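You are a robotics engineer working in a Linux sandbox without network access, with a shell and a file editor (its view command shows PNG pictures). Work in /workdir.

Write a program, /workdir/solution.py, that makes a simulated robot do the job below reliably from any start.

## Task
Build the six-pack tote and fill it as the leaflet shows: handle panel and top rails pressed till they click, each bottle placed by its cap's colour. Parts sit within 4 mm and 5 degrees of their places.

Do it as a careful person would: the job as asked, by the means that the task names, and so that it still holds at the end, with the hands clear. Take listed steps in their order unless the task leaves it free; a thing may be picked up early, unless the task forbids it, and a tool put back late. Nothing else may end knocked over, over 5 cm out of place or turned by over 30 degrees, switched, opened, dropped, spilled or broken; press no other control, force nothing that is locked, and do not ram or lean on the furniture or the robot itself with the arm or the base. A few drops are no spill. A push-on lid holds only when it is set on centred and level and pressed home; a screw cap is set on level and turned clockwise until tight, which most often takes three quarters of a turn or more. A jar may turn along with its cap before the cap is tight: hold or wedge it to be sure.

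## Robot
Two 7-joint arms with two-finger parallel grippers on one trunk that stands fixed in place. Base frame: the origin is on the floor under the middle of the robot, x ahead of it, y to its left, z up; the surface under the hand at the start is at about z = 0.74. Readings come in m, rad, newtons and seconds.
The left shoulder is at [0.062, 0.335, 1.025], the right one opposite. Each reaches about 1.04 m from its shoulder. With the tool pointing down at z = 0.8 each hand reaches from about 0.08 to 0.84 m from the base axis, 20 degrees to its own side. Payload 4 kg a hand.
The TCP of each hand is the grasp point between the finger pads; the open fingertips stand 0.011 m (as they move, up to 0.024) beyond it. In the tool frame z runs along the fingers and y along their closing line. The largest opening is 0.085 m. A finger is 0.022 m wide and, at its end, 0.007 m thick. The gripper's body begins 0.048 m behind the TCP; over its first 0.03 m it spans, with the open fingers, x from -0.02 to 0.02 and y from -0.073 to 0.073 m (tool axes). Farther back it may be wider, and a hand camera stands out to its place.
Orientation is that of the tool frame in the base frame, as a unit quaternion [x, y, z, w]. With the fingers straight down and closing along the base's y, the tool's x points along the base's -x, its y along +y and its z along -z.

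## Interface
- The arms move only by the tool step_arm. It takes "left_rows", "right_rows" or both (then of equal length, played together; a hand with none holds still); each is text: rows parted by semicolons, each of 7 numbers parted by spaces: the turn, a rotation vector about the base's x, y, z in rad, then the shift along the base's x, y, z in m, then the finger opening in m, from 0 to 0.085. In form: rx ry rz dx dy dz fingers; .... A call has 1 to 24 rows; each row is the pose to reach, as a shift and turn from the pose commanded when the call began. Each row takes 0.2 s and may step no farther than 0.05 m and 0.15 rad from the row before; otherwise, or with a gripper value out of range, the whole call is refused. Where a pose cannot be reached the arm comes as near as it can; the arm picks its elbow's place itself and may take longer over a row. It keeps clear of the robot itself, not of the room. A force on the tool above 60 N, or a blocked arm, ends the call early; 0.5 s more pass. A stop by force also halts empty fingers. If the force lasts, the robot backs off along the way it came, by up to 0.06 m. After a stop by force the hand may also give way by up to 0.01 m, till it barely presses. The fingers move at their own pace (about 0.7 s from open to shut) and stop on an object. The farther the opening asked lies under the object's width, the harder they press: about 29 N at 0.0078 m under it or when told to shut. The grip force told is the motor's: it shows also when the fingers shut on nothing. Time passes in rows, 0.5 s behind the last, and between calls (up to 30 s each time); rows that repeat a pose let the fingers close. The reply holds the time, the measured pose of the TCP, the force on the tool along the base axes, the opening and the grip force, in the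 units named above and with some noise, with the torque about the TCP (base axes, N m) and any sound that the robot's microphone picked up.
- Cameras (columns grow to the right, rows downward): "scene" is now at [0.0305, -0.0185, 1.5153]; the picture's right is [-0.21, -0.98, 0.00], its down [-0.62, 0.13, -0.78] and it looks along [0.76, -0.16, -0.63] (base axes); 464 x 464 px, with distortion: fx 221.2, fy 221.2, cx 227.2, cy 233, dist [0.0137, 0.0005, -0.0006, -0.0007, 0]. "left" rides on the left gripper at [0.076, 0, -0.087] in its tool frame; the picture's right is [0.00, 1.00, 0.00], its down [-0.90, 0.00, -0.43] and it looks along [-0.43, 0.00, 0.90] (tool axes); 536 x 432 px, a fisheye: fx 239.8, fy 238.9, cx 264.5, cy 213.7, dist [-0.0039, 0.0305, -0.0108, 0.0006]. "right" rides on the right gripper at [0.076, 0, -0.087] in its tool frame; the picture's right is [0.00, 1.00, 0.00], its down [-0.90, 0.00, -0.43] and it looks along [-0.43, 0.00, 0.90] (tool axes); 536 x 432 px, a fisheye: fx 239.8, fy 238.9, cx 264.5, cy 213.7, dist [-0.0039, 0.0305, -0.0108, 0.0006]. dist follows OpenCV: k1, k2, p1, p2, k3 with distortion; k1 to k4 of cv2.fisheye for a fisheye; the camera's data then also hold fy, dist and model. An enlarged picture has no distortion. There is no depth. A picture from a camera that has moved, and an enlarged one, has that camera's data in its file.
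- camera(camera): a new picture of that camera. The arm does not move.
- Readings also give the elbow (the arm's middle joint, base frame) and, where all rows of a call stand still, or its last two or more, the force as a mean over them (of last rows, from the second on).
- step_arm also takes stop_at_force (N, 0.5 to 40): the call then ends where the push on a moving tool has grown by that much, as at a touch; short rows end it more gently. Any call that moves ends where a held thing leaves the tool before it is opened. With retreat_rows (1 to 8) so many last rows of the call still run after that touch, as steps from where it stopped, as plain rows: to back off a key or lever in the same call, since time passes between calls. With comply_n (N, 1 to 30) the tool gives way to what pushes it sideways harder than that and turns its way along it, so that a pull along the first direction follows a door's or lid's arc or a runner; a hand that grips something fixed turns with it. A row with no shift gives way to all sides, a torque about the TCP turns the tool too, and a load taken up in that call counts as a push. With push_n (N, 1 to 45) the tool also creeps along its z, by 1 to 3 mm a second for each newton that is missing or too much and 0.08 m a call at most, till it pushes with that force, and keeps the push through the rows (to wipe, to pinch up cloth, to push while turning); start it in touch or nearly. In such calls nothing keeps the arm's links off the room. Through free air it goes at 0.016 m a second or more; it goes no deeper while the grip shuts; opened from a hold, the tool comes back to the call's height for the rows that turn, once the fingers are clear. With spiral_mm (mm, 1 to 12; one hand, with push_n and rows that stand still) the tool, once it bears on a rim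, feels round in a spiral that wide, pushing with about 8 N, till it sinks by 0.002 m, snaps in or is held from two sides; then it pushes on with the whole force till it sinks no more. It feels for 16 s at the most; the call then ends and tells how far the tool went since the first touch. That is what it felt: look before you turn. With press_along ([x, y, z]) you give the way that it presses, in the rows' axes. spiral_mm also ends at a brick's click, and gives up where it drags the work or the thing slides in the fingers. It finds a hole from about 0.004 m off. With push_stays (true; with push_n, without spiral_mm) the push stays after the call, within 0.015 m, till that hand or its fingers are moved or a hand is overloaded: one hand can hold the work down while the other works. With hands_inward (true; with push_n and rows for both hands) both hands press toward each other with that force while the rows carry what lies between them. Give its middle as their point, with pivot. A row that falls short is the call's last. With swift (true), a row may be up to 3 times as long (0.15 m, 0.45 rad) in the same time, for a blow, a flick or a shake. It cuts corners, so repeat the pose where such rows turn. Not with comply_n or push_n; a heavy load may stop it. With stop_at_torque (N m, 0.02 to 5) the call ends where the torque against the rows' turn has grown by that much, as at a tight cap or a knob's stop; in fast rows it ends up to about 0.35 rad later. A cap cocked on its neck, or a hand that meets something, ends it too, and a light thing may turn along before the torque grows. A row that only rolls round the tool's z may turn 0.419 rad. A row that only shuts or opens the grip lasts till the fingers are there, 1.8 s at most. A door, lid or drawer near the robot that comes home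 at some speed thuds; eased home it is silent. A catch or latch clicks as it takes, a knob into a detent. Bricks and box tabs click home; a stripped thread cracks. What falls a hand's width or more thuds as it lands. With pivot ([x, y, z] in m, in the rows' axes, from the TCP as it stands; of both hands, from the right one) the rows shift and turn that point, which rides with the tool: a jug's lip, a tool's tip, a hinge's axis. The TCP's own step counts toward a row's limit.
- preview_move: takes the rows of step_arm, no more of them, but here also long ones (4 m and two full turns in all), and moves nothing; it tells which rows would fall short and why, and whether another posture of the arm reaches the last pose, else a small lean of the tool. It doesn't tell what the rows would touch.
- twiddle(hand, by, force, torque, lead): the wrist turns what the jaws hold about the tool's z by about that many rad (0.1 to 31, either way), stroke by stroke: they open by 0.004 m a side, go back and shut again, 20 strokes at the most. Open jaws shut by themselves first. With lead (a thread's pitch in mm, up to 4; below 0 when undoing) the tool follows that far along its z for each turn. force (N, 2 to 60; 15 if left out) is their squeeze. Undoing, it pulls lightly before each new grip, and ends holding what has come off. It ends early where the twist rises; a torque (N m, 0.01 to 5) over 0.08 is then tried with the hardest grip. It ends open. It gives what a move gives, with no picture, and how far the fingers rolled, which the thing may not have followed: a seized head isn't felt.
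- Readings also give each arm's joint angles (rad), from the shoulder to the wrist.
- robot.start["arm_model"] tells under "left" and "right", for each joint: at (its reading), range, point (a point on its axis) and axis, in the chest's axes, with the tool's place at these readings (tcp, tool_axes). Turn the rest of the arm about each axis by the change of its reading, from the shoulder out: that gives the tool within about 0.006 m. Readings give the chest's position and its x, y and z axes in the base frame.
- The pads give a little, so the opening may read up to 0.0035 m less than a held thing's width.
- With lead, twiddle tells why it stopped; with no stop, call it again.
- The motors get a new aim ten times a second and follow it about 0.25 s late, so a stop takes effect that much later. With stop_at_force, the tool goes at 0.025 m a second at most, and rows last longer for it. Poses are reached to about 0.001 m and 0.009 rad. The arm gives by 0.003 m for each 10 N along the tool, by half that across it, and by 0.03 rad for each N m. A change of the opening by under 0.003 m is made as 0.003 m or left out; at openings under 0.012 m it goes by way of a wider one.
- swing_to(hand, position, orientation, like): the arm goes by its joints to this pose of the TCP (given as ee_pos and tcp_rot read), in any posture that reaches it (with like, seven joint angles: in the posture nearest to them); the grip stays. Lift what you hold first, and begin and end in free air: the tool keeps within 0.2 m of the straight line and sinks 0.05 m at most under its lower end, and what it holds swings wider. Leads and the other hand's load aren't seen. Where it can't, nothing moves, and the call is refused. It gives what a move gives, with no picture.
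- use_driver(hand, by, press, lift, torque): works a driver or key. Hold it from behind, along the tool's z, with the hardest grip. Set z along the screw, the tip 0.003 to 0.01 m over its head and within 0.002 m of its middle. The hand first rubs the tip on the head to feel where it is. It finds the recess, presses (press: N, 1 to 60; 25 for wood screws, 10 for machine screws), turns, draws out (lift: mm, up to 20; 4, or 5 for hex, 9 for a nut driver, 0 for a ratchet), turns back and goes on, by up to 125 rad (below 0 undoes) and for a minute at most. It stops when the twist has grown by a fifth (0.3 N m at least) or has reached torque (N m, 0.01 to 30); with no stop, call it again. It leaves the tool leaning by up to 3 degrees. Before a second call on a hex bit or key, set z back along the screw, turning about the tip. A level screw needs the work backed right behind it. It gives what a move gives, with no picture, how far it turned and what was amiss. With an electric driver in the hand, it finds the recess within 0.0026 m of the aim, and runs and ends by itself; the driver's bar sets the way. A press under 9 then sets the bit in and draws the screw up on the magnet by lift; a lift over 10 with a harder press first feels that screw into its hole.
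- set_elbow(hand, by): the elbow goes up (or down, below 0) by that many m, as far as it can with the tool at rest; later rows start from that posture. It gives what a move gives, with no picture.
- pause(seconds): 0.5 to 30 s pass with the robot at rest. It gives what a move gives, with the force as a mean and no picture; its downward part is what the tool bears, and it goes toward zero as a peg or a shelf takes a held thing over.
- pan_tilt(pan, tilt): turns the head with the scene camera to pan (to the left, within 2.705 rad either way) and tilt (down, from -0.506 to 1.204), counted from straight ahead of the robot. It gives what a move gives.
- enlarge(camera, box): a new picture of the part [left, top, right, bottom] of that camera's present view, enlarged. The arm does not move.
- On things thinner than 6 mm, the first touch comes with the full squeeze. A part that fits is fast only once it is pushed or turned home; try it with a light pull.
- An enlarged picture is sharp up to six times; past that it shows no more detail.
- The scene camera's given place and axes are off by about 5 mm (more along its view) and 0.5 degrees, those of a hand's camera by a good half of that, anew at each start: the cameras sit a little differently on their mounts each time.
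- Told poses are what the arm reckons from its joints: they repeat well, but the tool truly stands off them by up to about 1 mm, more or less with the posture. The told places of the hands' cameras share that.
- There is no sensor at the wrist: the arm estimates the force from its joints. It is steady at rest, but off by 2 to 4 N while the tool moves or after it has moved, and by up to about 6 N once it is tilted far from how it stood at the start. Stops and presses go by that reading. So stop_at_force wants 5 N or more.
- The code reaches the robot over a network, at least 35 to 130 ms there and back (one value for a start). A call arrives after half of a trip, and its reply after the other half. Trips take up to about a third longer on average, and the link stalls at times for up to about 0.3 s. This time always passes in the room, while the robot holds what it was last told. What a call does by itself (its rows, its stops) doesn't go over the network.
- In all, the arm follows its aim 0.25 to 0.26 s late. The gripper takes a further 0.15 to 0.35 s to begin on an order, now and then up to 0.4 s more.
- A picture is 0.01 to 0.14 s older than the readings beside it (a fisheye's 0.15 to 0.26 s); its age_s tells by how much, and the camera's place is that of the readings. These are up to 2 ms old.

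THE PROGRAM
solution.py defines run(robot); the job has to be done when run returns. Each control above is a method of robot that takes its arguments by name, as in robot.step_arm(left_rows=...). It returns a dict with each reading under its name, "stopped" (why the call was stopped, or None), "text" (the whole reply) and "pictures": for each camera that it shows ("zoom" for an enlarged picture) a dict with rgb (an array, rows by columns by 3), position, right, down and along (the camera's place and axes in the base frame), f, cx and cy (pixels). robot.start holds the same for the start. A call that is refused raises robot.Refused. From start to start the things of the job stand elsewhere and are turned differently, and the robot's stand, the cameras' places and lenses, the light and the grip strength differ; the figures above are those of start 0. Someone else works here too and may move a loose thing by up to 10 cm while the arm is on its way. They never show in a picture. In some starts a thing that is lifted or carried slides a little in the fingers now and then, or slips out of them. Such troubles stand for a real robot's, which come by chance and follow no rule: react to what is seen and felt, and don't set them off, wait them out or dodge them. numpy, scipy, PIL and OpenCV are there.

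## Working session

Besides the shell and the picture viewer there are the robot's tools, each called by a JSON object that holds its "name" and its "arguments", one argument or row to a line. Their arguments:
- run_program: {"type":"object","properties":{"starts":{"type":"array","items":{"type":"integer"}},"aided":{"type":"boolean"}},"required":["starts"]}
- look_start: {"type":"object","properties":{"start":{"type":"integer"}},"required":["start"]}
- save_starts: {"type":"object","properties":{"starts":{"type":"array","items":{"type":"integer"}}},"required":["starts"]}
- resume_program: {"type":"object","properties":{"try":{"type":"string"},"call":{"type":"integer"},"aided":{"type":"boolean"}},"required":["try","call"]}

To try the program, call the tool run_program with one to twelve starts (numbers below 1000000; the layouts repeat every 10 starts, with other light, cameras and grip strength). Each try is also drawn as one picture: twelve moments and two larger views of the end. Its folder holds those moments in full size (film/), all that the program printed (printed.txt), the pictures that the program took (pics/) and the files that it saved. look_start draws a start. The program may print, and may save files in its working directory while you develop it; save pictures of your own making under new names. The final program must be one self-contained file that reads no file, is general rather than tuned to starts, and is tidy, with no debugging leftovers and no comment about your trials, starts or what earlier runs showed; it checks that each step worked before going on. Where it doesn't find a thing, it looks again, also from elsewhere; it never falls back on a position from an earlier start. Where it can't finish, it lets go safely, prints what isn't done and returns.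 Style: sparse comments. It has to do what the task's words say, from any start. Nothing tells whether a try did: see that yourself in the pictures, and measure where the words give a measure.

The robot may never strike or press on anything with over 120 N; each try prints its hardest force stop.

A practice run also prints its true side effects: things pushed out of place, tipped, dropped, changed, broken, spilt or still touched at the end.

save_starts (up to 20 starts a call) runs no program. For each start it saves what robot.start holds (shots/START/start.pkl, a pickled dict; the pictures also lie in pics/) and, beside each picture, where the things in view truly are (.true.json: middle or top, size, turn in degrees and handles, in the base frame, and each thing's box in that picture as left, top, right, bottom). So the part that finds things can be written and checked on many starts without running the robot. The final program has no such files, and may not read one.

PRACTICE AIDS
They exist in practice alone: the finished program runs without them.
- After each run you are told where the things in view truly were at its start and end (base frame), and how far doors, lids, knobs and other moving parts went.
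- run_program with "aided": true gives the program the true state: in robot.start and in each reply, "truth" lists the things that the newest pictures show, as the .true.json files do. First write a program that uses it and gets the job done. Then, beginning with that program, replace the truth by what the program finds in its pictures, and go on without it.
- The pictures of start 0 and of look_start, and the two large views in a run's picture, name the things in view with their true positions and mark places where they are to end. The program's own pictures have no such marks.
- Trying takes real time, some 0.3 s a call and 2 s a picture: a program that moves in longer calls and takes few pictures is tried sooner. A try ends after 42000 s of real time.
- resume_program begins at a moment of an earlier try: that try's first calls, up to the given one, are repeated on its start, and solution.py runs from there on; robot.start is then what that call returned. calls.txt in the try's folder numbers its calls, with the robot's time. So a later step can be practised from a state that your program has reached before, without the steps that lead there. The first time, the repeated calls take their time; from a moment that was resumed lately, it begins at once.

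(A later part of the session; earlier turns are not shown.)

```bash
cd /workdir; sed -n 471,945p src/h_job.py
```

```text
        def from_behind(way):
            across = np.cross(way, UP)
            heights = {max(middle[2] - depth * MM, wires[:, 2].min() + least * MM) for depth, least in ((0, 3.5), (14, 2), (28, 2))}
            for aside, height in product(np.arange(-3, 4) * 0.007, heights):
                met = wires[(np.abs((wires - middle) @ across - aside) < 0.009) & (wires[:, 2] > height + MM)]
                tip = middle + (((met - middle) @ way).min(initial=0) - 0.02) * way + aside * across
                for heading, lean in product(range(0, 360, 45), (0, 8, 16, 28, 40)) if len(met) else ():
                    tip[2] = height + 0.011 * math.sin(lean * DEG)
                    T = backed(pose(tip, pointing(math.atan2(way[1], way[0]) / DEG + heading, lean)), 0.024)
                    if gap(hand_at(shifted(T, 0.025 * way), 0)[:1], thing.placed(), 0) < -2 * MM:
                        yield back @ T, lean / 60 + 30 * abs(aside) + 10 * (height - min(heights))

        def stroke(holds, step, obstacles):
            ends = Stage([(thing.T, 0)], obstacles, [0], 0.045), Stage([(shifted(thing.T, step), 0)], self.around(thing), [0], 0.045)
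            return next((plan for plan in islice(self.plans(holds, *ends), 20) if all(
                gap(hand_at(shifted(thing.T, s * step) @ plan.grasp, 0), self.around(thing)) > MM for s in np.linspace(0, 1, 12))), None)

        for step in self.slides(thing):
            if len(tried) < 12 and all(np.linalg.norm(step - other) > 0.01 for other in tried):
                tried.append(step)
        strokes = chain(((stroke(from_behind(unit(step)), step + 0.01 * unit(step), self.around()), step, False) for step in tried),
                        ((stroke(pressed, step, self.around(thing)), step, True) for step in tried))
        plan, step, pressing = next((option for option in strokes if option[0]), (None,) * 3)
        if not plan:
            raise Trouble(f"the {thing.name} lies where no hand gets at it")
        note("DRAG", plan.arm.name, bool(pressing), step / MM, thing.T @ plan.grasp)
        self.approach(thing, plan)
        arm, T = plan.arm, thing.T @ plan.grasp
        arm.move(raised(T, 0.012), speed=0.005, stop_at_force=8)
        if pressing:
            self.draw(arm, T, step)
        else:
            arm.move(T, speed=0.003, stop_at_force=6)
            arm.move(shifted(arm.aim, step + 0.01 * unit(step)), speed=0.005, stop_at_force=12)
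            arm.move(shifted(arm.aim, -0.005 * unit(step)), raised(arm.aim, 0.06), speed=0.01)
        thing.origin, thing.T = thing.T, shifted(thing.T, step)
        self.lose(thing)

    def stand_up(self, bottle):
        """Raises a bottle that has fallen over by its neck, with its foot on the table."""
        known, axis = self.around(bottle), bottle.T[:3, 2]
        relief, hinge = Relief(known, self.height), unit(np.cross(axis, UP))

        def way(step):
            for share in np.linspace(0, 1, 10)[1:]:
                turned = Rotation.from_rotvec(share * math.acos(axis[2]) * hinge).as_matrix()
                T = pose(bottle.T[:3, 3] + share * step, turned @ bottle.T[:3, :3])
                yield raised(T, relief.rise(apply(T, bottle.shape.wires)[None])[0] + 2 * MM)

        clear, steps = self.clearance(known[:-1]), np.c_[grid(np.zeros(2), 0.18, 0.03), np.zeros(169)]
        steps = [step for step in steps if clear(bottle.T[:3, 3] + step) > 0.045 and step @ axis >= 2 * abs(step @ hinge)]
        for step in sorted(steps, key=lambda step: np.linalg.norm(step) + 3 * max(bottle.T[0, 3] + step[0] - 0.75, 0))[:12]:
            poses = list(way(step))
            upright = Stage([(poses[-1], 0)], known, [bottle.kind.wide], 0.03)
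            for plan in islice(self.plans(grasps(bottle.kind), self.standing(bottle), upright), 12):
                if all(plan.arm.slack(T @ plan.grasp) > 0 and gap(hand_at(T @ plan.grasp, 0.03), known) > 2 * MM for T in poses):
                    note("STAND", plan.arm.name, plan.cost, step / MM, bottle.T @ plan.grasp)
                    self.approach(bottle, plan)
                    self.close_on(bottle, plan)
                    plan.arm.carry(*[between(bottle.T @ inv(plan.start), np.eye(4), s) @ T for s, T in zip(np.linspace(0, 1, 9), poses)], speed=0.012)
                    plan.arm.carry(raised(poses[-1], -3 * MM), speed=0.003, stop_at_force=6)
                    self.release(plan.arm)
                    bottle.origin = bottle.T
                    return self.lose(bottle)
        raise Trouble(f"the {bottle.name} lies where no hand gets at it")

    def retrieve(self, thing, last):
        """Gets a fallen part back into a hand, held by its top edge, fit for the last stage."""
        for _ in range(4):
            self.review()
            if thing.round and thing.T[2, 2] < 0.9:
                self.stand_up(thing)
                continue
            plan = self.choose(grasps(thing.kind), self.standing(thing), last)
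            if plan:
                note("DIRECT", plan.arm.name, plan.cost)
                bound = inv(self.floor.T) @ plan.goal
                self.take(thing, plan)
                if max(apart(inv(plan.arm.hold), plan.grasp)) < 8:
                    thing.bound, thing.fallen = bound, False
                    return
                return self.hand_over(plan.arm, last)
            if thing.round:
                plan = self.choose(grasps(thing.kind), self.standing(thing), anywhere())
                if not plan:
                    break
                self.take(thing, plan)
                self.set_aside(plan.arm)
                continue
            options = []
            for plan in islice(self.pickings(thing, [(thing.T, 0)]), 80):
                if len(options) < 6 and all(plan.arm is not other.arm or apart(plan.grasp, other.grasp)[1] > 25
                                            or apart(plan.grasp, other.grasp)[0] > 40 for _, other in options):
                    then = self.meeting(thing, plan.arm, plan.grasp, plan.widths[1], last)
                    options.append((plan.cost + (then.cost if then else 99), plan))
            note("options", np.array([cost for cost, _ in options]))
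            cost, plan = min(options, key=lambda option: option[0], default=(99, None))
            if cost < 90:
                note("PICK", plan.arm.name, plan.cost, plan.widths[1] / MM, thing.T @ plan.grasp)
                self.take(thing, plan)
                return self.hand_over(plan.arm, last)
            self.drag(thing)
        raise Trouble(f"the {thing.name} cannot be taken up again")

    def lay_rails(self):
        """Sees that the hands are empty and that the loose rails lie flat on the table."""
        if self.holder:
            self.set_aside(self.holder)
        self.review()
        for rail in self.loose(TOP_RAIL):
            if rail.fallen:
                self.retrieve(rail, self.free_spots(rail, [turn("z", yaw) for yaw in range(0, 360, 30)], TOP_RAIL.thickness))
                self.put_down(self.holder, self.floor.T @ rail.bound)

    # ------------------------------------------------------------ fitting parts

    def place_of(self, kind, seat):
        """The pose of a seat, going by the end panels where they hold the part."""
        T = self.floor.T @ seat
        ends = {t.seat[1, 3] > 0: t.T @ inv(t.seat) for t in self.things if t.kind is END_PANEL and t.seat is not None}
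        if kind is TOP_RAIL:
            return ends[seat[1, 3] > 0] @ seat
        if kind in GROOVED:
            a, b = (apply(ends[side > 0], (seat[0, 3], side * END_AT * MM, WALL * MM)) for side in (-1, 1))
            along = (b - a) * np.sign(seat[1, 0])
            return flat(*(a + b)[:2] / 2, T[2, 3], np.arctan2(along[1], along[0]) / DEG)
        return T

    def watch(self, holder, goal):
        """Brings the other hand's camera to where it best sees the held part meet the tote."""
        arm, held = self.other(holder), holder.load
        marks = self.marks(held, goal)
        holder_eye = self.eyes.place(holder.name)[:3, 3]
        things = pieces_of(self.things) + holder.pieces()
        seen = [~hidden(holder_eye, points, things, -0.7 * MM) for points in marks]
        standing = self.around() + holder.pieces() + holder.pieces(goal @ inv(holder.hold))
        options = []
        for target, heading, lean, distance in product([p.mean(0) for p in marks[::2]], range(0, 360, 20), (20, 35, 50, 65, 78), (0.1, 0.16)):
            T = pose(target, pointing(heading, lean)) @ pose((-0.03, 0, -distance))
            if arm.slack(T) > 0.02 and not arm.swivel(T):
                camera = T @ self.eyes.riding[arm.name]
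                mark = 0
                for points, known in zip(marks, seen):
                    sight = unit(points - camera[:3, 3])
                    fresh = np.linalg.norm(np.cross(sight, unit(points - holder_eye)), axis=1)
                    shown = ~hidden(camera[:3, 3], points, things + hand_at(T, arm.width)[:1], -0.7 * MM) & (sight @ camera[:3, 2] > 0.7)
                    mark += np.sqrt(np.sum(shown * np.where(known, fresh, 1.3) / np.linalg.norm(points - camera[:3, 3], axis=1)))
                options.append((mark - abs(arm.twist(T)) / 40, T))
        tries = 0
        for _, T in sorted(options, key=lambda option: -option[0]):
            if gap(arm.pieces(T), standing, 0.035) > 0.03 and tries < 8:
                tries += 1
                if route(arm, T, self.around() + holder.pieces()):
                    note("watch", T)
                    try:
                        return self.travel(arm, T)
                    except Trouble:
                        self.park(arm)

    def marks(self, held, goal):
        """Points of the held part, and of the tote, round each end of the edge that goes in first."""
        own, tote = (np.vstack([apply(T, shape.wires) for shape, T in pieces])
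                     for pieces in (held.placed(), pieces_of(self.family(self.floor))))
        half, marks = held.shape.hull[:, 0].max(), []
        for side in (-1, 1):
            spot = apply(goal, (side * half, 0, held.kind.entry))
            for points in (own, tote):
                marks.append(points[np.argsort(np.linalg.norm(points - spot, axis=1))[:40:2]])
        return marks

    def sight(self, thing, goal, reach, holder=None):
        """Measures the tote and a part over or in it, in the same pictures."""
        tote = [t for t in self.family(self.floor) if t is not thing]
        marks = np.vstack(self.marks(thing, goal))
        views = [self.eyes.look("scene", np.vstack([thing.corners(), together(tote).corners()]))]
        for name, arm in self.arms.items():
            if not arm.resting:
                eye = self.eyes.place(name)[:3, 3]
                shown = marks[~hidden(eye, marks, pieces_of(self.things) + hand_at(arm.T, arm.width)[:1], -0.7 * MM)]
                views.append(self.eyes.look(name, shown if reach < 5 and len(shown) > 8 else None, 0.02))
        doubt = spread(3, 3, 3, 2, 2, 0.001) if thing.round else IN_HAND if holder else spread(1.5, 1.5, 2, 1, 1, 1)
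        for again in (False, True):
            grip = pose(inv(thing.T)[:3] @ holder.T[:, 3]) if holder else np.eye(4)
            body = Body([(shape, inv(grip) @ T) for shape, T in thing.pieces], thing.T @ grip, doubt)
            whole = together(tote, ON_TABLE * 0.5)
            fit(views, [whole, body], self.around(thing, *tote), (reach, 2, 1.2), CAMERA_DOUBT)
            note("sight", whole.support, whole.seen, body.support, body.seen, offset(self.floor.T, whole.T) / spread(1, 1, 1, 1, 1, 1),
                 offset(thing.T @ grip, body.T) / spread(1, 1, 1, 1, 1, 1))
            if body.support > 0.68 or whole.support < 0.55 or thing.round or again:
                break
            self.match(thing, views, [thing.T] + (self.swung(holder, range(-33, 34, 6)) if holder else [
                raised(tilted(thing.T, (0, 0, 0), pitch), height) for pitch, height in product((-9, -4, 0, 4, 9), (0.012, 0.03))]))
        if min(whole.support, body.support) < 0.5:
            return False
        put(tote, whole.T)
        ends = [t for t in tote if t.kind is END_PANEL]
        if holder and thing.kind in GROOVED + (TOP_RAIL,):
            bodies = [Body(END, self.floor.T @ t.seat, IN_TOTE) for t in ends]
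            fit(views, bodies + [body], self.around(thing, *ends), (2, 1.2))
            for end, fitted in zip(ends, bodies):
                end.T = fitted.T
        thing.T = body.T @ inv(grip)
        if holder:
            holder.hold = inv(holder.T) @ thing.T
        return True

    def arrive(self, arm, T):
        """Brings the load down to a pose, again and again till it is there exactly."""
        foot = arm.load.shape.hull
        foot = foot[foot[:, 2] < foot[:, 2].min() + MM]
        for _ in range(4):
            arm.carry(shifted(T, 7 * MM * UP), T, T, speed=0.004)
            miss = np.abs(apply(T, foot) - apply(arm.load.T, foot))[:, :2].max()
            if miss < 0.35 * MM:
                break

    def off_seat(self, thing, T):
        """How far the corners of a part, or a bottle's middle, are off their places: sideways, and the highest."""
        corners = thing.shape.ball[0][None] if thing.round else thing.shape.hull
        misses = apply(thing.T, corners) - apply(T, corners)
        return np.linalg.norm(misses[:, :2], axis=1).max(), misses[:, 2].max()

    def thread(self, arm, seat, shake):
        """Sets a slat or the handle panel into the grooves, one end after the other; tells whether both are in."""
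        thing = arm.load
        side = np.sign(apply(inv(thing.T), self.eyes.place(arm.name)[:3, 3])[0] - inv(arm.hold)[0, 3])
        corner = np.array([side * 107.5 * MM, 0, 0])

        def at(height, inward, tilt):
            return tilted(self.place_of(thing.kind, seat) @ pose((-side * inward * MM, 0, (WALL + height) * MM)), corner, side * tilt)

        self.arrive(arm, at(3, 1.5, 2.6))
        if not self.sight(thing, self.place_of(thing.kind, seat), 2, arm):
            return False
        self.arrive(arm, at(2, 1.5, 2.6))
        sway = np.array([0, 1, 0, -1] * 3) * shake
        first_end = [at(0.5 - 0.4 * i, 1.5, 2.6) @ pose((0, s, 0)) for i, s in enumerate(sway)]
        second_end = [tilted(at(-4.5, -1.3, 1.3 - 0.11 * i), corner, s / 0.215 / DEG, "z") for i, s in enumerate(sway)]
        if not arm.carry(*first_end, at(-4.5, 1.5, 2.6), stop_at_force=8):
            arm.carry(at(-4.5, -1.3, 2.6), at(-4.5, -1.3, 1.5), *second_end, at(-5, -1, 0), speed=0.003, stop_at_force=10)
        note("thread", offset(at(0, 0, 0), thing.T) / spread(1, 1, 1, 1, 1, 1))
        return (self.sight(thing, self.place_of(thing.kind, seat), 8, arm)
                and self.off_seat(thing, self.place_of(thing.kind, seat))[1] < (WALL - 2) * MM)

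    def insert(self, arm, seat):
        thing, kind = arm.load, arm.load.kind
        for attempt in range(5):
            goal, shake = self.place_of(kind, seat), min(attempt, 2) * 0.7 * MM
            if attempt:
                arm.move(shifted(arm.aim, (goal[2, 3] + kind.entry + 0.012 - thing.T[2, 3]) * UP), speed=0.008)
            else:
                aside = 0.012 * thing.round * np.sign(seat[0, 3]) * self.floor.T[:3, 0]
                self.travel(arm, shifted(goal, aside + (kind.entry + 0.02) * UP) @ inv(arm.hold), 0.03)
                self.watch(arm, goal)
            if not self.sight(thing, goal, 12, arm):
                self.find(self.floor)
                if not self.gauge(arm):
                    thing.bound = None
                raise Trouble(f"the {kind.name} is not seen over the tote")
            if kind in GROOVED:
                if not self.thread(arm, seat, shake):
                    continue
            else:
                self.arrive(arm, shifted(self.place_of(kind, seat), (kind.entry + 4 * MM) * UP))
                if not self.sight(thing, goal, 2, arm):
                    continue
                self.arrive(arm, shifted(self.place_of(kind, seat), (kind.entry + 3 * MM) * UP))
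            goal = self.place_of(kind, seat)
            feel = [goal @ pose(shake * about(2, 0.9 * i)[:, 0] + (kind.entry + (0.5 - 0.15 * i) * MM) * UP) for i in range(18)]
            arm.carry(*feel if shake and kind not in GROOVED else (), raised(goal, -MM), speed=0.004, stop_at_force=10)
            note("down", offset(goal, thing.T) / spread(1, 1, 1, 1, 1, 1), arm.force)
            if self.sight(thing, goal, 8, arm):
                sideways, high = self.off_seat(thing, self.place_of(kind, seat))
                note("seat", sideways / MM, high / MM)
                if sideways < 3 * MM and high < (7 if kind in CLICKING else 3.2) * MM or self.hangs(thing, goal):
                    return
        arm.move(shifted(arm.aim, (goal[2, 3] + kind.entry + 0.02 - thing.T[2, 3]) * UP), speed=0.008)
        raise Trouble(f"the {kind.name} does not go in")

    def hangs(self, thing, T):
        """Whether a slat is well inside both grooves, and only has to go farther down."""
        corners = apply(inv(T) @ thing.T, thing.shape.hull) - thing.shape.hull
        return (thing.kind in (PLAIN, NAMED) and np.abs(corners[:, 1]).max() < 2.5 * MM and np.abs(corners[:, 0]).max() < 8 * MM
                and (T[2, 3] - self.floor.T[2, 3]) + corners[:, 2].max() < (WALL - 8) * MM)

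    def touch(self, thing, along):
        """Brings the closed fingertips just over a place on a part's top edge; tells the arm and the pose at which they touch."""
        holds = [(fingertips_at((along + aside, 0, thing.kind.top), heading, lean), lean / 20 + 20 * abs(aside))
                 for heading, lean, aside in product(range(0, 360, 90), (0, 8, 16, 24), (0, -0.012, 0.012))]
        plan = self.choose(holds, Stage([(thing.T, 0)], self.around(thing), [0], 0.03), anywhere())
        if not plan:
            raise Trouble(f"no hand gets at the {thing.name}")
        arm = plan.arm
        self.park(self.other(arm))
        arm.grip(0)
        self.travel(arm, raised(thing.T @ plan.grasp, 0.03))
        self.check(thing)
        arm.move(raised(thing.T @ plan.grasp, 0.012), speed=0.005)
        return arm, thing.T @ plan.grasp

    def tamp(self, thing):
        """Pushes down the higher end of a part that has stuck short of its seat."""
        seat, half = self.floor.T @ thing.seat, thing.shape.hull[:, 0].max()
        along = 0.65 * half * np.sign(thing.T[2, 0]) * (abs(thing.T[2, 0]) > 0.01)
        arm, touch = self.touch(thing, along)
        high = (apply(thing.T, (along, 0, 0)) - seat[:3, 3])[2]
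        arm.move(raised(touch, -high - 4 * MM), speed=0.003, stop_at_force=14 + 4 * min(self.setbacks, 4))
        note("tamped", along, high / MM, (arm.T - touch)[:3, 3] / MM)
        thing.T = between(thing.T, seat, np.clip((touch - arm.T)[2, 3] / max(high, MM), 0, 1))
        arm.move(raised(touch, 0.03), speed=0.01)

    def press(self, thing):
        """Presses a part home till it clicks."""
        self.review()
        arm, touch = self.touch(thing, (0, 0.03, -0.03)[self.setbacks % 3])
        force = arm.force
        arm.move(raised(touch, -0.008), speed=0.002, stop_at_force=6)
        for _ in range(14):
            stopped = arm.move(raised(arm.aim, -4 * MM), speed=0.002)
            if self.clicks() or stopped or (arm.force - force)[2] > 50 or (touch - arm.T)[2, 3] > 0.014:
                break
        note("pressed", (arm.T - touch)[:3, 3] / MM, arm.force - force, self.clicks())
        arm.move(raised(touch, 0.04), speed=0.01)
        if not self.clicks():
            raise Trouble(f"the {thing.name} does not click")

    def clicks(self):
        return sum("snap" in sound or "click" in sound for arm in self.arms.values() for sound in arm.heard)

    def check(self, thing):
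        """Tells whether a part is down in its seat; one that is not even in line with it counts as fallen."""
        if not self.sight(thing, self.floor.T @ thing.seat, 5):
            self.find(self.floor)
            if not self.sight(thing, self.floor.T @ thing.seat, 8):
                self.lose(thing)
                raise Trouble(f"the {thing.name} is not in its place")
        seat = self.floor.T @ thing.seat
        sideways, high = self.off_seat(thing, seat)
        note("CHECK", thing.name, offset(seat, thing.T) / spread(1, 1, 1, 1, 1, 1))
        if sideways < 4.5 * MM and high < (7 if thing.kind in CLICKING and not self.clicks() else 3.5) * MM:
            thing.T = seat
            return True
        if not self.hangs(thing, seat) and (sideways > 6 * MM or high > 9 * MM):
            thing.base, thing.seat, thing.fallen = None, None, True
            raise Trouble(f"the {thing.name} does not sit in its place")
        return False

    def fetch(self, kind, last):
        """Picks up a part of this kind in a grip that suits its seat."""
        self.review()
        for thing in self.loose(kind):
            if thing.fallen:
                return self.retrieve(thing, last())
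        stage = last()
        options = [(self.choose(grasps(kind), self.standing(thing), stage), thing) for thing in self.loose(kind)]
        plan, thing = min((pair for pair in options if pair[0]), key=lambda pair: pair[0].cost, default=(None, None))
        if not plan:
            self.make_room()
            raise Trouble(f"no {kind.name} can be brought to its place")
        note("PLAN", kind.name, plan.arm.name, plan.cost, plan.start @ plan.grasp, plan.goal @ plan.grasp)
        bound = inv(self.floor.T) @ plan.goal
        self.take(thing, plan)
        thing.bound = bound

    def sitting(self, seat):
        return next((t for t in self.things if t.seat is not None and apart(t.seat, seat)[0] < 1), None)

    def missing(self):
        return [(kind, seat) for kind, seat in self.steps if not (self.sitting(seat) and self.sitting(seat).fitted)]

    def fit_next(self):
        """Takes the next part to its seat, going on from wherever an earlier attempt ended."""
        def last():
            return self.seated(kind, self.floor.T @ seat, self.around(*(t for t in self.loose(kind) if t.fallen), self.holder and self.holder.load))

        kind, seat = self.missing()[0]
        if not self.sitting(seat):
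            if self.holder and self.holder.load.kind is not kind:
                self.set_aside(self.holder)
            if not self.holder:
                self.fetch(kind, last)
            if self.holder.load.bound is None:
                self.hand_over(self.holder, last())
            arm, thing = self.holder, self.holder.load
            for each in self.arms.values():
                each.heard = []
            self.insert(arm, thing.bound)
            self.release(arm)
            thing.base, thing.seat = self.floor, thing.bound
        thing = self.sitting(seat)
        if not self.check(thing):
            self.tamp(thing)
        elif kind in CLICKING and not self.clicks():
            self.press(thing)
        else:
            thing.fitted = True
            return
        if not self.check(thing):
            raise Trouble(f"the {thing.name} is not down in its seat")
        thing.fitted = kind not in CLICKING or self.clicks() > 0

    def inspect(self):
        """With the hands clear, looks from all sides whether the rails and the bottles have stayed in their places."""
        self.park_free()
        self.find(self.floor)
        tote = self.family(self.floor)
        views = [self.eyes.look("scene", together(tote).corners())]
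        for arm in self.arms.values():
            with suppress(Trouble):
                self.peer(arm, raised(self.floor.T, 0.1)[:3, 3], -70 * arm.side, 40, 0.26)
                views.append(self.eyes.look(arm.name))
            self.park(arm)
        self.measure(tote, views)
        for thing in tote:
            if thing.round or thing.kind is TOP_RAIL:
                body = Body(thing.pieces, thing.T, spread(2, 2, 2, 1, 1, 0.001 if thing.round else 1))
                fit(views, [body], self.around(thing), (6, 2, 1.2), spacing=4)
                note("final", thing.name, body.support, body.seen, offset(thing.T, body.T) / spread(1, 1, 1, 1, 1, 1))
                if body.seen > 60 and (body.support < 0.35 or body.support > 0.7 and apart(body.T, thing.T)[0] > 4):
                    thing.fitted = False

    def persist(self, step):
        """Tries a step again for as long as that makes sense."""
        for self.setbacks in range(16):
            try:
                if isinstance(self.trouble, Slipped):
                    arm, self.trouble = self.trouble.arm, None
                    self.slipped(arm)
                return step()
            except (Trouble, self.robot.Refused) as trouble:
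                note("AGAIN", trouble)
                self.trouble = trouble
        raise self.trouble

    def prepare(self):
        self.persist(self.survey)
        colours = self.persist(self.read_leaflet)
        self.steps = WOODWORK + RAILS + [(BOTTLES[colours[i]], CELLS[i]) for i in (1, 0, 2, 4, 3, 5)]
        self.persist(self.make_room)

    def build(self):
        for _ in range(2 * len(self.steps)):
            self.persist(self.fit_next)
            if not self.missing():
                self.persist(self.inspect)
            if not self.missing():
                return
        raise Trouble("parts keep coming out of their places")

    def let_go(self):
        """Puts down what is still in a hand, and takes the hands away."""
        for arm in self.arms.values():
            with suppress(Trouble, self.robot.Refused):
                if arm.load:
                    self.set_aside(arm)
            with suppress(Trouble, self.robot.Refused):
                if arm.load:
                    arm.move(raised(arm.aim, self.height - arm.load.corners()[:, 2].min()), speed=0.004, stop_at_force=6)
                    self.release(arm)
            arm.load = None
            with suppress(Trouble, self.robot.Refused):
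                self.park(arm)


def run(robot):
    job = Job(robot)
    try:
        job.prepare()
        job.build()
        print("The tote is built and filled.")
    except (Trouble, robot.Refused) as trouble:
        print(f"Stopped, as {trouble}. Not in place:", ", ".join(kind.name for kind, _ in job.missing()) or "all parts")
    finally:
        job.let_go()
```

{"name": "run_program", "arguments": {
  "starts": [104,106]
}}

```text
start 104: the program ran to its end; ended at 1872 s after 1152 calls; force stops 0; side effects: none; picture: runs/029_start104/film.png
truly, at the start (base frame, m): tote floor middle [0.74, -0.194, 0.748], turned -94.0 degrees; end panel middle [0.619, 0.063, 0.806], turned -92.0 degrees; cross divider middle [0.617, -0.013, 0.787], turned -2.0 degrees; end panel middle [0.62, 0.101, 0.806], turned -92.0 degrees; cross divider middle [0.618, 0.025, 0.787], turned -2.0 degrees; plain slat middle [0.692, -0.356, 0.762], turned 2.0 degrees; plain slat middle [0.693, -0.39, 0.762], turned 2.0 degrees; name slat middle [0.694, -0.424, 0.762], turned 2.0 degrees; name slat middle [0.695, -0.458, 0.762], turned 2.0 degrees; plain slat middle [0.696, -0.492, 0.762], turned 2.0 degrees; plain slat middle [0.697, -0.526, 0.762], turned 2.0 degrees; yellow-capped bottle middle [0.595, 0.276, 0.853], turned -117.0 degrees; red-capped bottle middle [0.689, 0.307, 0.853], turned -100.0 degrees; blue-capped bottle middle [0.804, 0.237, 0.853], turned 63.0 degrees; yellow-capped bottle middle [0.621, -0.591, 0.853], turned -89.0 degrees; red-capped bottle middle [0.904, -0.666, 0.853], turned 40.0 degrees
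truly, at the end (base frame, m): tote floor middle [0.599, -0.178, 0.748], turned -95.0 degrees; end panel middle [0.608, -0.07, 0.804], turned 85.0 degrees; cross divider middle [0.602, -0.143, 0.785], turned -5.0 degrees; end panel middle [0.589, -0.286, 0.804], turned -95.0 degrees; cross divider middle [0.596, -0.213, 0.785], turned -5.0 degrees; plain slat middle [0.67, -0.184, 0.835], turned 85.0 degrees; name slat middle [0.67, -0.184, 0.804], turned 85.0 degrees; name slat middle [0.528, -0.171, 0.804], turned 85.0 degrees; plain slat middle [0.528, -0.172, 0.772], turned 85.0 degrees; plain slat middle [0.528, -0.172, 0.835], turned 85.0 degrees; yellow-capped bottle middle [0.57, -0.105, 0.869], turned -167.0 degrees; red-capped bottle middle [0.635, -0.181, 0.869], turned -75.0 degrees; blue-capped bottle middle [0.557, -0.243, 0.869], turned 88.0 degrees; yellow-capped bottle middle [0.642, -0.112, 0.869], turned 11.0 degrees; red-capped bottle middle [0.564, -0.176, 0.869], turned 64.0 degrees; blue-capped bottle middle [0.628, -0.251, 0.869], turned 35.0 degrees

start 106: the program ran to its end; ended at 1808 s after 1159 calls; force stops 0; side effects: none; picture: runs/029_start106/film.png
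truly, at the start (base frame, m): tote floor middle [0.733, -0.151, 0.748], turned -90.0 degrees; end panel middle [0.72, 0.088, 0.806], turned -93.0 degrees; cross divider middle [0.716, 0.012, 0.787], turned -3.0 degrees; end panel middle [0.722, 0.126, 0.806], turned -93.0 degrees; cross divider middle [0.718, 0.05, 0.787], turned -3.0 degrees; plain slat middle [0.723, -0.31, 0.762], turned 1.0 degrees; plain slat middle [0.723, -0.344, 0.762], turned 1.0 degrees; name slat middle [0.724, -0.378, 0.762], turned 1.0 degrees; name slat middle [0.724, -0.412, 0.762], turned 1.0 degrees; plain slat middle [0.725, -0.446, 0.762], turned 1.0 degrees; plain slat middle [0.725, -0.48, 0.762], turned 1.0 degrees; yellow-capped bottle middle [0.602, 0.361, 0.853], turned -152.0 degrees; red-capped bottle middle [0.713, 0.269, 0.853], turned 153.0 degrees; blue-capped bottle middle [0.949, 0.232, 0.853], turned -177.0 degrees; yellow-capped bottle middle [0.685, -0.607, 0.853], turned -58.0 degrees; red-capped bottle middle [0.89, -0.555, 0.853], turned 22.0 degrees
truly, at the end (base frame, m): tote floor middle [0.608, -0.15, 0.748], turned -90.0 degrees; end panel middle [0.609, -0.042, 0.804], turned 90.0 degrees; cross divider middle [0.608, -0.115, 0.785], turned 0.0 degrees; end panel middle [0.608, -0.258, 0.804], turned -90.0 degrees; cross divider middle [0.608, -0.185, 0.785], turned 0.0 degrees; plain slat middle [0.537, -0.149, 0.772], turned 90.0 degrees; name slat middle [0.679, -0.149, 0.804], turned 90.0 degrees; name slat middle [0.537, -0.15, 0.804], turned 90.0 degrees; plain slat middle [0.679, -0.149, 0.835], turned 90.0 degrees; plain slat middle [0.537, -0.15, 0.835], turned 90.0 degrees; yellow-capped bottle middle [0.574, -0.08, 0.869], turned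 -138.0 degrees; red-capped bottle middle [0.572, -0.148, 0.869], turned 123.0 degrees; blue-capped bottle middle [0.572, -0.219, 0.869], turned -177.0 degrees; yellow-capped bottle middle [0.646, -0.081, 0.869], turned -13.0 degrees; red-capped bottle middle [0.644, -0.149, 0.869], turned 22.0 degrees; blue-capped bottle middle [0.643, -0.22, 0.869], turned -134.0 degrees
```

```bash
cd /workdir; cd runs/028_start106; awk '{printf "%s:%s:%s ", $1,$2,substr($4,1,4)} END{print ""}' calls.txt | tr ' ' '\n' | awk -F: '$2>800 && $2<1300' | tr '\n' ' '; echo; ls pics | grep png | wc -l; ls -la pics | sed -n 1,8p; ls film; cat pics/$(ls pics | grep json | tail -1)
```

```text
486:801.0:step 487:802.6:step 488:804.2:step 489:804.3:enla 490:804.5:enla 491:804.6:came 492:806.7:step 493:809.9:step 494:813.1:step 495:817.1:step 496:817.2:enla 497:817.3:came 498:817.4:came 499:820.9:step 500:823.9:step 501:824.0:enla 502:824.1:came 503:824.3:came 504:826.2:step 505:828.0:step 506:828.1:enla 507:828.2:came 508:828.4:came 509:831.8:step 510:834.6:step 511:836.6:set_ 512:837.4:step 513:853.7:swin 514:856.7:step 515:859.6:step 516:860.5:step 517:860.5:enla 518:862.9:step 519:867.4:step 520:868.9:step 521:869.0:came 522:869.1:enla 523:871.1:step 524:873.5:step 525:875.1:step 526:876.8:step 527:878.3:step 528:880.9:step 529:883.6:step 530:884.6:step 531:889.9:step 532:893.4:step 533:894.1:step 534:894.2:enla 535:894.4:came 536:894.5:came 537:897.4:step 538:899.0:step 539:900.6:step 540:902.2:step 541:902.3:enla 542:902.4:enla 543:902.5:came 544:904.6:step 545:907.8:step 546:911.0:step 547:915.0:step 548:915.1:enla 549:915.2:came 550:915.4:came 551:919.1:step 552:922.1:step 553:922.2:enla 554:922.3:came 555:922.4:came 556:924.3:step 557:926.2:step 558:926.4:enla 559:926.5:came 560:926.6:came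 561:930.3:step 562:933.7:step 563:934.5:step 564:935.7:step 565:939.3:step 566:942.1:step 567:942.9:step 568:943.0:enla 569:945.3:step 570:949.6:step 571:951.8:step 572:951.9:came 573:952.0:enla 574:953.2:step 575:955.6:step 576:957.0:step 577:958.6:step 578:961.4:step 579:963.3:step 580:966.1:step 581:968.3:step 582:969.3:step 583:970.7:step 584:972.5:step 585:976.8:step 586:976.9:enla 587:977.1:enla 588:977.2:enla 589:977.5:enla 590:978.5:enla 591:982.5:step 592:985.7:step 593:987.2:set_ 594:988.7:step 595:988.8:came 596:992.2:step 597:995.6:step 598:996.4:step 599:1000.7:step 600:1000.8:came 601:1005.2:step 602:1026.7:enla 603:1030.2:step 604:1033.7:step 605:1034.5:step 606:1034.6:enla 607:1038.2:step 608:1041.8:step 609:1042.6:step 610:1072.5:enla 611:1075.8:step 612:1079.5:step 613:1079.6:enla 614:1083.0:step 615:1086.7:step 616:1091.6:step 617:1091.7:enla 618:1096.5:step 619:1116.7:enla 620:1117.0:enla 621:1117.0:enla 622:1117.5:enla 623:1118.5:enla 624:1122.5:step 625:1125.7:step 626:1126.5:step 627:1126.6:came 628:1130.6:step 629:1133.8:step 630:1134.6:step 631:1138.5:step 632:1138.6:came 633:1142.2:step 634:1158.7:enla 635:1162.9:step 636:1167.2:step 637:1168.0:step 638:1168.0:enla 639:1171.5:step 640:1174.9:step 641:1175.7:step 642:1198.3:enla 643:1202.3:step 644:1206.1:step 645:1206.2:enla 646:1210.2:step 647:1213.2:step 648:1218.0:step 649:1218.1:enla 650:1223.1:step 651:1240.3:enla 652:1240.5:enla 653:1240.7:enla 654:1240.9:enla 655:1241.8:enla 656:1245.9:step 657:1249.0:step 658:1249.8:step 659:1249.9:came 660:1253.2:step 661:1256.4:step 662:1257.9:step 663:1262.3:step 664:1262.4:came 665:1266.8:step 666:1283.1:enla 667:1286.7:step 668:1290.1:step 669:1291.3:set_ 670:1292.1:step 671:1292.2:enla 672:1296.4:step 
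390
total 125116
drwxr-xr-x 2 agent agent  36864 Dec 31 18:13 .
drwxr-xr-x 4 agent agent   4096 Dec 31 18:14 ..
-rw-r--r-- 1 agent agent    270 Jan  1  1970 000_left.json
-rw-r--r-- 1 agent agent 302382 Jan  1  1970 000_left.png
-rw-r--r-- 1 agent agent    270 Jan  1  1970 000_right.json
-rw-r--r-- 1 agent agent 325121 Jan  1  1970 000_right.png
-rw-r--r-- 1 agent agent    278 Jan  1  1970 000_scene.json
00_0s.png
01_85s.png
02_138s.png
03_282s.png
04_431s.png
05_744s.png
06_922s.png
07_1267s.png
08_1578s.png
09_2158s.png
10_2526s.png
11_2825s.png
{"position": [0.4339, -0.2048, 1.0835], "right": [-0.0012, -0.9999, 0.0097], "down": [-0.9671, -0.0013, -0.2542], "along": [0.2542, -0.0097, -0.9671], "f": 366.4, "cx": 276.8, "cy": 371.2, "age_s": 0.175}
```

```bash
cd /workdir; grep -E "AGAIN|DROP|MOVED|TROUBLE|DONE|work place|pushed|PLAN" runs/029_start104/notes.txt | cut -c1-220; echo; grep -E "AGAIN|DROP|MOVED|TROUBLE|DONE|work place|pushed|PLAN" runs/029_start106/notes.txt | cut -c1-220
```

```text
  57   93 work place [597.0 -169.9 756.5|0.00 0.00 -4.51]
  93  163 pushed floor True [840.1 -202.0 757.6|180.00 -20.03 -4.48] [597.0 -169.9 756.5|0.00 0.00 -4.51] [687.5 -187.7 756.3|-0.00 -0.05 -4.89]
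  94  163 work place [599.5 -171.7 756.3|0.00 0.00 -4.89]
 106  188 pushed floor True [786.7 -196.3 756.1|180.00 -10.04 -4.87] [599.5 -171.7 756.3|0.00 0.00 -4.89] [600.2 -178.0 756.3|0.00 -0.01 -4.95]
 107  188 work place [600.2 -170.0 756.3|0.00 0.00 -4.95]
 123  221 pushed top rail True [933.1 -220.6 758.9|-180.00 -53.00 -26.51] [737.4 -178.7 740.5|0.00 0.00 73.33] [745.5 -174.4 740.5|-0.00 -0.00 72.68]
 143  254 PLAN end panel left 0.11 [634.1 63.3 852.5|-179.99 -0.07 -1.78] [595.5 -69.2 850.3|180.00 0.01 175.05]
 196  339 PLAN end panel left 1.63 [536.4 104.1 853.7|-179.98 -40.12 -1.80] [507.0 -277.9 851.3|-179.99 -40.05 -4.91]
 240  408 PLAN divider right -0.70 [628.5 25.2 818.3|-179.98 -0.14 -1.77] [607.6 -213.3 815.6|179.95 -0.08 -4.96]
 288  481 PLAN divider right -0.09 [626.1 -13.3 826.5|-179.98 -0.14 -1.74] [612.9 -144.6 823.8|179.99 -0.08 -4.93]
 328  540 PLAN handle panel left -0.18 [620.7 138.8 953.5|-179.95 -50.14 -1.92] [599.9 -178.4 950.9|-179.93 -50.00 -94.97]
 395  654 PLAN plain slat right 1.12 [693.7 -390.8 783.9|179.91 0.04 1.35] [670.6 -184.7 793.9|179.96 -0.07 85.15]
 448  738 PLAN plain slat right 1.17 [695.7 -492.1 783.6|179.86 0.02 1.51] [528.8 -171.8 793.7|179.87 -0.00 85.05]
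 503  827 PLAN name slat right 1.13 [694.4 -423.6 783.6|179.78 -0.02 1.33] [670.1 -184.1 826.2|179.87 0.02 85.08]
 556  911 PLAN name slat right 1.15 [694.5 -457.7 783.7|179.76 -0.02 1.23] [528.5 -171.6 825.8|179.90 0.04 85.08]
 608  995 PLAN plain slat right 1.11 [693.1 -355.4 783.3|179.74 -0.04 1.16] [670.1 -184.2 858.2|179.90 0.05 85.08]
 659 1081 PLAN plain slat right 1.16 [695.7 -525.9 784.1|179.76 -0.01 1.09] [528.2 -171.8 857.7|179.83 0.06 85.03]
 712 1164 PLAN top rail right 1.29 [752.0 -244.6 767.6|-180.00 -7.00 63.09] [565.9 -287.0 879.1|179.95 -7.10 -4.95]
 772 1254 PLAN top rail right 1.44 [539.8 -441.4 766.3|-180.00 -0.01 -93.42] [632.8 -69.7 877.5|179.98 -0.03 -4.96]
 833 1345 PLAN red-capped bottle left 0.80 [690.5 307.9 937.5|-179.98 -35.00 -30.10] [634.6 -181.0 952.8|179.89 -35.12 -4.98]
 880 1422 PLAN yellow-capped bottle right -0.30 [620.7 -591.6 936.6|-179.92 -28.00 -45.13] [641.2 -110.9 951.6|179.78 -28.06 55.10]
 930 1501 PLAN blue-capped bottle right -0.23 [639.7 -717.9 936.5|-179.92 -28.03 -30.13] [628.3 -250.8 952.0|-179.78 -28.15 -65.26]
 980 1578 PLAN red-capped bottle right 1.57 [904.4 -667.4 936.6|-179.95 -60.00 -30.14] [563.9 -174.7 951.8|-179.91 -60.22 -5.58]
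1036 1670 PLAN yellow-capped bottle left -0.49 [596.4 276.7 937.5|180.00 -35.02 29.91] [569.4 -104.8 953.2|-179.92 -35.10 -20.35]
1086 1750 PLAN blue-capped bottle left 0.32 [805.5 236.7 936.5|180.00 -60.01 -30.09] [556.8 -244.7 952.0|-179.79 -60.21 -5.28]
1151 1870 DONE

  57   85 MOVED leaflet False 0.69 [848.0 -132.0 740.0|0.00 0.00 0.00] [965.2 -29.7 740.4|0.01 -0.11 -1.38]
  57   85 work place [606.2 -149.6 755.1|0.00 0.00 -0.14]
  96  147 pushed floor True [833.8 -149.9 756.2|-179.99 -19.97 -0.15] [606.2 -149.6 755.1|0.00 0.00 -0.14] [609.0 -148.3 755.1|-0.00 0.02 -0.19]
 100  147 MOVED leaflet False 0.70 [965.1 -29.7 740.9|0.01 -0.18 -1.38] [972.4 -30.1 742.7|0.03 -0.32 -1.36]
 100  147 work place [609.0 -148.3 755.1|-0.00 0.02 -0.19]
 116  176 pushed top rail True [939.7 -57.0 757.5|180.00 -56.00 -6.17] [852.7 -54.5 739.2|0.00 0.00 84.02] [858.4 -53.3 739.3|-0.00 -0.00 84.10]
 129  200 pushed top rail True [880.1 -55.3 757.9|-180.00 -41.01 -5.92] [826.4 -53.3 739.2|0.00 0.00 74.10] [829.0 -50.0 739.2|-0.00 -0.00 74.60]
 154  241 PLAN end panel left 0.69 [735.6 89.0 852.5|-179.97 -7.01 -3.04] [595.4 -40.3 850.2|-180.00 -7.02 179.81]
 204  320 PLAN end panel left 1.49 [637.5 130.9 852.9|-179.90 -40.02 -3.14] [523.6 -257.8 850.5|180.00 -39.99 -0.25]
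 250  388 PLAN divider left -0.07 [708.4 51.5 819.7|-179.89 -21.02 -3.05] [599.3 -183.5 817.5|-179.99 -20.98 -0.31]
 292  449 PLAN divider left -0.67 [725.2 12.9 819.1|-179.88 -13.96 -3.07] [618.8 -113.8 817.5|-179.96 -13.99 -0.26]
 337  513 PLAN handle panel left -0.38 [684.0 166.7 955.1|-179.87 -29.92 -3.12] [608.5 -109.7 952.7|179.89 -29.92 -90.25]
 401  615 PLAN plain slat right 1.13 [724.5 -343.0 782.5|179.93 0.10 0.39] [679.9 -148.8 793.2|-179.91 -0.06 89.77]
 456  699 PLAN plain slat right 1.11 [723.9 -309.4 783.0|179.88 0.06 0.41] [537.2 -148.2 793.2|179.96 -0.07 89.78]
 515  790 PLAN name slat right 1.12 [724.5 -377.8 783.1|179.86 0.11 0.30] [679.8 -149.8 825.5|179.91 -0.04 89.73]
 569  874 PLAN name slat right 1.14 [725.3 -412.1 783.6|179.82 0.08 0.27] [537.7 -148.2 825.4|179.91 -0.09 89.75]
 620  956 PLAN plain slat right 1.15 [724.6 -447.4 784.5|179.84 -6.94 -0.03] [679.6 -149.7 858.7|179.85 -7.00 89.71]
 670 1035 PLAN plain slat right 1.15 [724.4 -482.5 783.3|179.85 0.06 -0.28] [537.6 -148.3 857.3|179.86 -0.05 89.73]
 726 1121 PLAN top rail right 1.27 [781.0 -115.0 767.2|-180.00 -14.00 44.62] [584.3 -260.4 879.2|-179.96 -14.08 -0.34]
 777 1194 PLAN top rail right 1.37 [556.3 -427.7 765.4|180.00 0.01 -81.01] [633.7 -37.7 877.3|-179.96 -0.09 -0.26]
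 836 1284 PLAN red-capped bottle right 0.28 [890.4 -554.6 953.3|179.99 -39.99 -15.10] [644.3 -148.9 969.2|179.98 -40.09 -15.29]
 879 1353 PLAN yellow-capped bottle right -0.36 [684.5 -606.2 935.4|-179.94 -28.00 -30.14] [644.3 -79.4 951.3|179.84 -28.04 59.81]
 890 1371 DROP yellow-capped bottle [686.6 -606.8 782.2|0.08 -0.28 0.04] 27.60
 890 1371 AGAIN the yellow-capped bottle has slipped in the fingers
 903 1393 AGAIN the yellow-capped bottle keeps sliding
 904 1393 PLAN yellow-capped bottle right -0.32 [686.1 -625.4 935.3|-179.94 -28.03 -14.84] [644.3 -79.4 951.3|179.84 -28.04 59.81]
 947 1464 PLAN blue-capped bottle right -0.14 [585.3 -573.5 935.4|-179.96 -28.04 -0.13] [643.9 -219.1 951.5|-179.82 -28.14 -60.38]
 994 1535 PLAN red-capped bottle left -0.64 [715.2 270.3 934.3|-179.98 -49.99 29.88] [572.3 -148.7 950.6|-179.85 -50.12 -0.40]
1041 1609 PLAN yellow-capped bottle left -0.51 [604.2 363.3 936.4|179.98 -34.99 -30.10] [573.2 -78.4 952.6|-179.86 -35.15 -15.45]
1093 1687 PLAN blue-capped bottle left 0.72 [951.9 233.9 935.2|-179.93 -60.00 -0.17] [571.8 -218.3 951.6|179.92 -60.18 -0.36]
1158 1806 DONE
```

```bash
cd /workdir; cat dev/mont.py; cd runs/028_start104; ls pics | grep png | tr '\n' ' ' | cut -c1-1500; echo; ls pics | grep png | tail -40 | tr '\n' ' '; echo; awk '{printf "%s:%s:%s ", $1,$2,substr($4,1,4)} END{print ""}' calls.txt | tr ' ' '\n' | awk -F: '$2>1130' | tr '\n' ' '
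```

```text
import sys,pickle,cv2,numpy as np
def mont(ims,out,cols=2,size=700):
    t=[]
    for im in ims:
        s=size/max(im.shape[:2]); im=cv2.resize(im,None,fx=s,fy=s,interpolation=cv2.INTER_CUBIC if s>1 else cv2.INTER_AREA)
        t.append(im)
    H=max(i.shape[0] for i in t); W=max(i.shape[1] for i in t)
    t=[cv2.copyMakeBorder(i,0,H-i.shape[0],0,W-i.shape[1],cv2.BORDER_CONSTANT) for i in t]
    while len(t)%cols: t.append(t[0]*0)
    cv2.imwrite(out,np.vstack([np.hstack(t[i:i+cols]) for i in range(0,len(t),cols)]))
def load(n):
    if n.endswith('.png') or n.endswith('.jpg'): return cv2.imread(n)
    return np.ascontiguousarray(pickle.load(open(n+'.pkl','rb'))['pic']['rgb'][...,::-1])
if __name__=='__main__':
    mont([load(n) for n in sys.argv[4:]],sys.argv[1],int(sys.argv[2]),int(sys.argv[3]))
000_left.png 000_right.png 000_scene.png 007_scene.png 009_scene.png 010_zoom.png 011_zoom.png 017_left.png 021_left.png 024_left.png 034_right.png 043_right.png 046_right.png 048_zoom.png 049_zoom.png 051_zoom.png 052_zoom.png 053_zoom.png 054_zoom.png 055_zoom.png 056_zoom.png 057_zoom.png 058_zoom.png 059_zoom.png 060_zoom.png 061_zoom.png 062_zoom.png 063_zoom.png 064_zoom.png 065_zoom.png 066_zoom.png 067_zoom.png 068_zoom.png 069_zoom.png 070_zoom.png 071_zoom.png 076_right.png 077_zoom.png 094_right.png 096_zoom.png 102_right.png 103_zoom.png 113_zoom.png 114_zoom.png 115_zoom.png 116_zoom.png 122_right.png 123_zoom.png 130_zoom.png 131_zoom.png 132_zoom.png 133_zoom.png 140_right.png 141_zoom.png 150_zoom.png 151_zoom.png 152_zoom.png 156_left.png 157_zoom.png 175_zoom.png 176_left.png 177_right.png 182_zoom.png 183_zoom.png 184_zoom.png 191_zoom.png 192_left.png 193_right.png 196_zoom.png 197_left.png 198_right.png 208_zoom.png 213_left.png 214_zoom.png 230_zoom.png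 231_left.png 232_right.png 238_zoom.png 239_zoom.png 240_zoom.png 246_zoom.png 247_left.png 248_right.png 250_zoom.png 251_left.png 252_right.png 254_zoom.png 255_zoom.png 256_zoom.png 263_zoom.png 264_left.png 265_right.png 268_zoom.png 269_left.png 270_right.png 278_zoom.png 283_right.png 284_zoom.png 302_zoom.png 303_left.png 304_right.png 309_zoom.png 310_zoom.png 311_zoom.png 317_zoom.png 318_left.png 319_right.png 323_zoom.png 324_left.png 325_right.png 333_zoom.png 338_right.png 339_zoom.png 350_zo

877_zoom.png 878_left.png 879_right.png 884_zoom.png 885_zoom.png 886_zoom.png 890_zoom.png 891_left.png 892_right.png 894_zoom.png 895_left.png 896_right.png 901_zoom.png 902_zoom.png 903_zoom.png 909_zoom.png 910_left.png 911_right.png 913_zoom.png 914_left.png 915_right.png 920_zoom.png 921_zoom.png 922_zoom.png 929_zoom.png 930_left.png 931_right.png 933_zoom.png 934_left.png 935_right.png 940_zoom.png 941_zoom.png 942_zoom.png 944_zoom.png 945_left.png 946_right.png 951_zoom.png 952_zoom.png 953_zoom.png 967_right.png 
685:1131.7:step 686:1134.5:step 687:1138.2:step 688:1141.1:step 689:1141.9:step 690:1142.0:enla 691:1144.0:step 692:1147.1:step 693:1148.9:step 694:1150.3:step 695:1150.4:came 696:1150.5:enla 697:1151.6:step 698:1154.0:step 699:1156.2:step 700:1157.8:step 701:1160.0:step 702:1162.2:step 703:1164.6:step 704:1167.0:step 705:1168.2:step 706:1169.4:step 707:1170.2:step 708:1175.2:step 709:1178.4:step 710:1178.5:enla 711:1178.6:came 712:1178.7:came 713:1181.5:step 714:1183.2:step 715:1184.8:step 716:1186.4:step 717:1186.5:enla 718:1186.6:enla 719:1186.7:came 720:1188.7:step 721:1191.9:step 722:1195.2:step 723:1199.4:step 724:1199.5:enla 725:1199.6:came 726:1199.8:came 727:1203.3:step 728:1206.4:step 729:1206.5:enla 730:1206.6:came 731:1206.7:came 732:1208.5:step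 733:1210.3:step 734:1210.5:enla 735:1210.7:came 736:1210.8:came 737:1214.6:step 738:1218.3:step 739:1223.1:step 740:1223.2:enla 741:1225.0:step 742:1228.3:step 743:1229.8:set_ 744:1229.9:came 745:1230.0:enla 746:1231.1:step 747:1233.5:step 748:1234.9:step 749:1236.5:step 750:1239.5:step 751:1240.9:step 752:1243.5:step 753:1244.4:step 754:1249.3:step 755:1252.5:step 756:1253.7:set_ 757:1255.4:step 758:1256.7:set_ 759:1256.8:enla 760:1256.9:came 761:1257.1:came 762:1259.5:step 763:1261.1:step 764:1262.8:step 765:1264.4:step 766:1264.5:enla 767:1264.6:enla 768:1264.8:enla 769:1266.7:step 770:1268.3:step 771:1270.0:step 772:1271.5:step 773:1273.2:step 774:1273.3:enla 775:1273.4:came 776:1273.5:came 777:1275.3:step 778:1277.2:step 779:1277.3:enla 780:1277.4:came 781:1277.5:came 782:1279.0:step 783:1283.1:step 784:1286.5:step 785:1288.7:set_ 786:1289.5:step 787:1293.3:step 788:1293.4:enla 789:1295.0:step 790:1299.8:step 791:1299.9:enla 792:1300.0:came 793:1301.9:step 794:1304.2:step 795:1305.3:step 796:1306.3:step 797:1308.1:step 798:1308.2:enla 799:1308.4:came 800:1313.3:step 801:1313.4:enla 802:1315.4:step 803:1318.5:step 804:1321.1:step 805:1322.1:step 806:1322.2:came 807:1322.3:enla 808:1323.4:step 809:1325.8:step 810:1327.5:step 811:1329.1:step 812:1332.3:step 813:1335.9:step 814:1337.5:step 815:1344.7:step 816:1346.7:set_ 817:1346.8:enla 818:1347.0:came 819:1347.1:came 820:1349.6:step 821:1351.2:step 822:1352.8:step 823:1354.4:step 824:1354.5:enla 825:1354.7:enla 826:1354.8:enla 827:1356.9:step 828:1358.5:step 829:1360.1:step 830:1360.2:enla 831:1360.3:came 832:1360.4:came 833:1362.2:step 834:1362.3:enla 835:1362.4:came 836:1362.5:came 837:1365.0:step 838:1366.6:step 839:1368.2:step 840:1370.2:step 841:1370.4:enla 842:1370.5:enla 843:1370.6:enla 844:1373.1:step 845:1375.1:step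 846:1377.1:step 847:1378.7:step 848:1383.9:step 849:1384.0:enla 850:1384.1:came 851:1384.2:came 852:1385.9:step 853:1386.0:enla 854:1386.1:came 855:1386.3:came 856:1389.1:step 857:1390.8:step 858:1392.4:step 859:1394.4:step 860:1394.5:enla 861:1394.6:enla 862:1394.8:enla 863:1397.2:step 864:1399.2:step 865:1401.2:step 866:1402.8:step 867:1407.9:step 868:1408.0:enla 869:1408.2:came 870:1408.3:came 871:1409.9:step 872:1410.0:enla 873:1410.2:came 874:1410.3:came 875:1413.3:step 876:1414.9:step 877:1416.5:step 878:1418.5:step 879:1418.7:enla 880:1418.8:enla 881:1418.9:enla 882:1420.4:step 883:1420.5:enla 884:1420.6:came 885:1420.8:came 886:1424.0:step 887:1425.7:step 888:1427.4:step 889:1429.4:step 890:1429.6:enla 891:1429.7:enla 892:1429.8:enla 893:1431.3:step 894:1436.3:step 895:1437.6:set_ 896:1440.4:step 897:1441.9:step 898:1443.1:step 899:1445.3:step 900:1446.9:step 901:1448.9:step 902:1451.6:step 903:1454.2:step 904:1455.7:step 905:1457.5:step 906:1457.6:came 907:1459.6:step 908:1464.0:step 909:1464.8:step 
```

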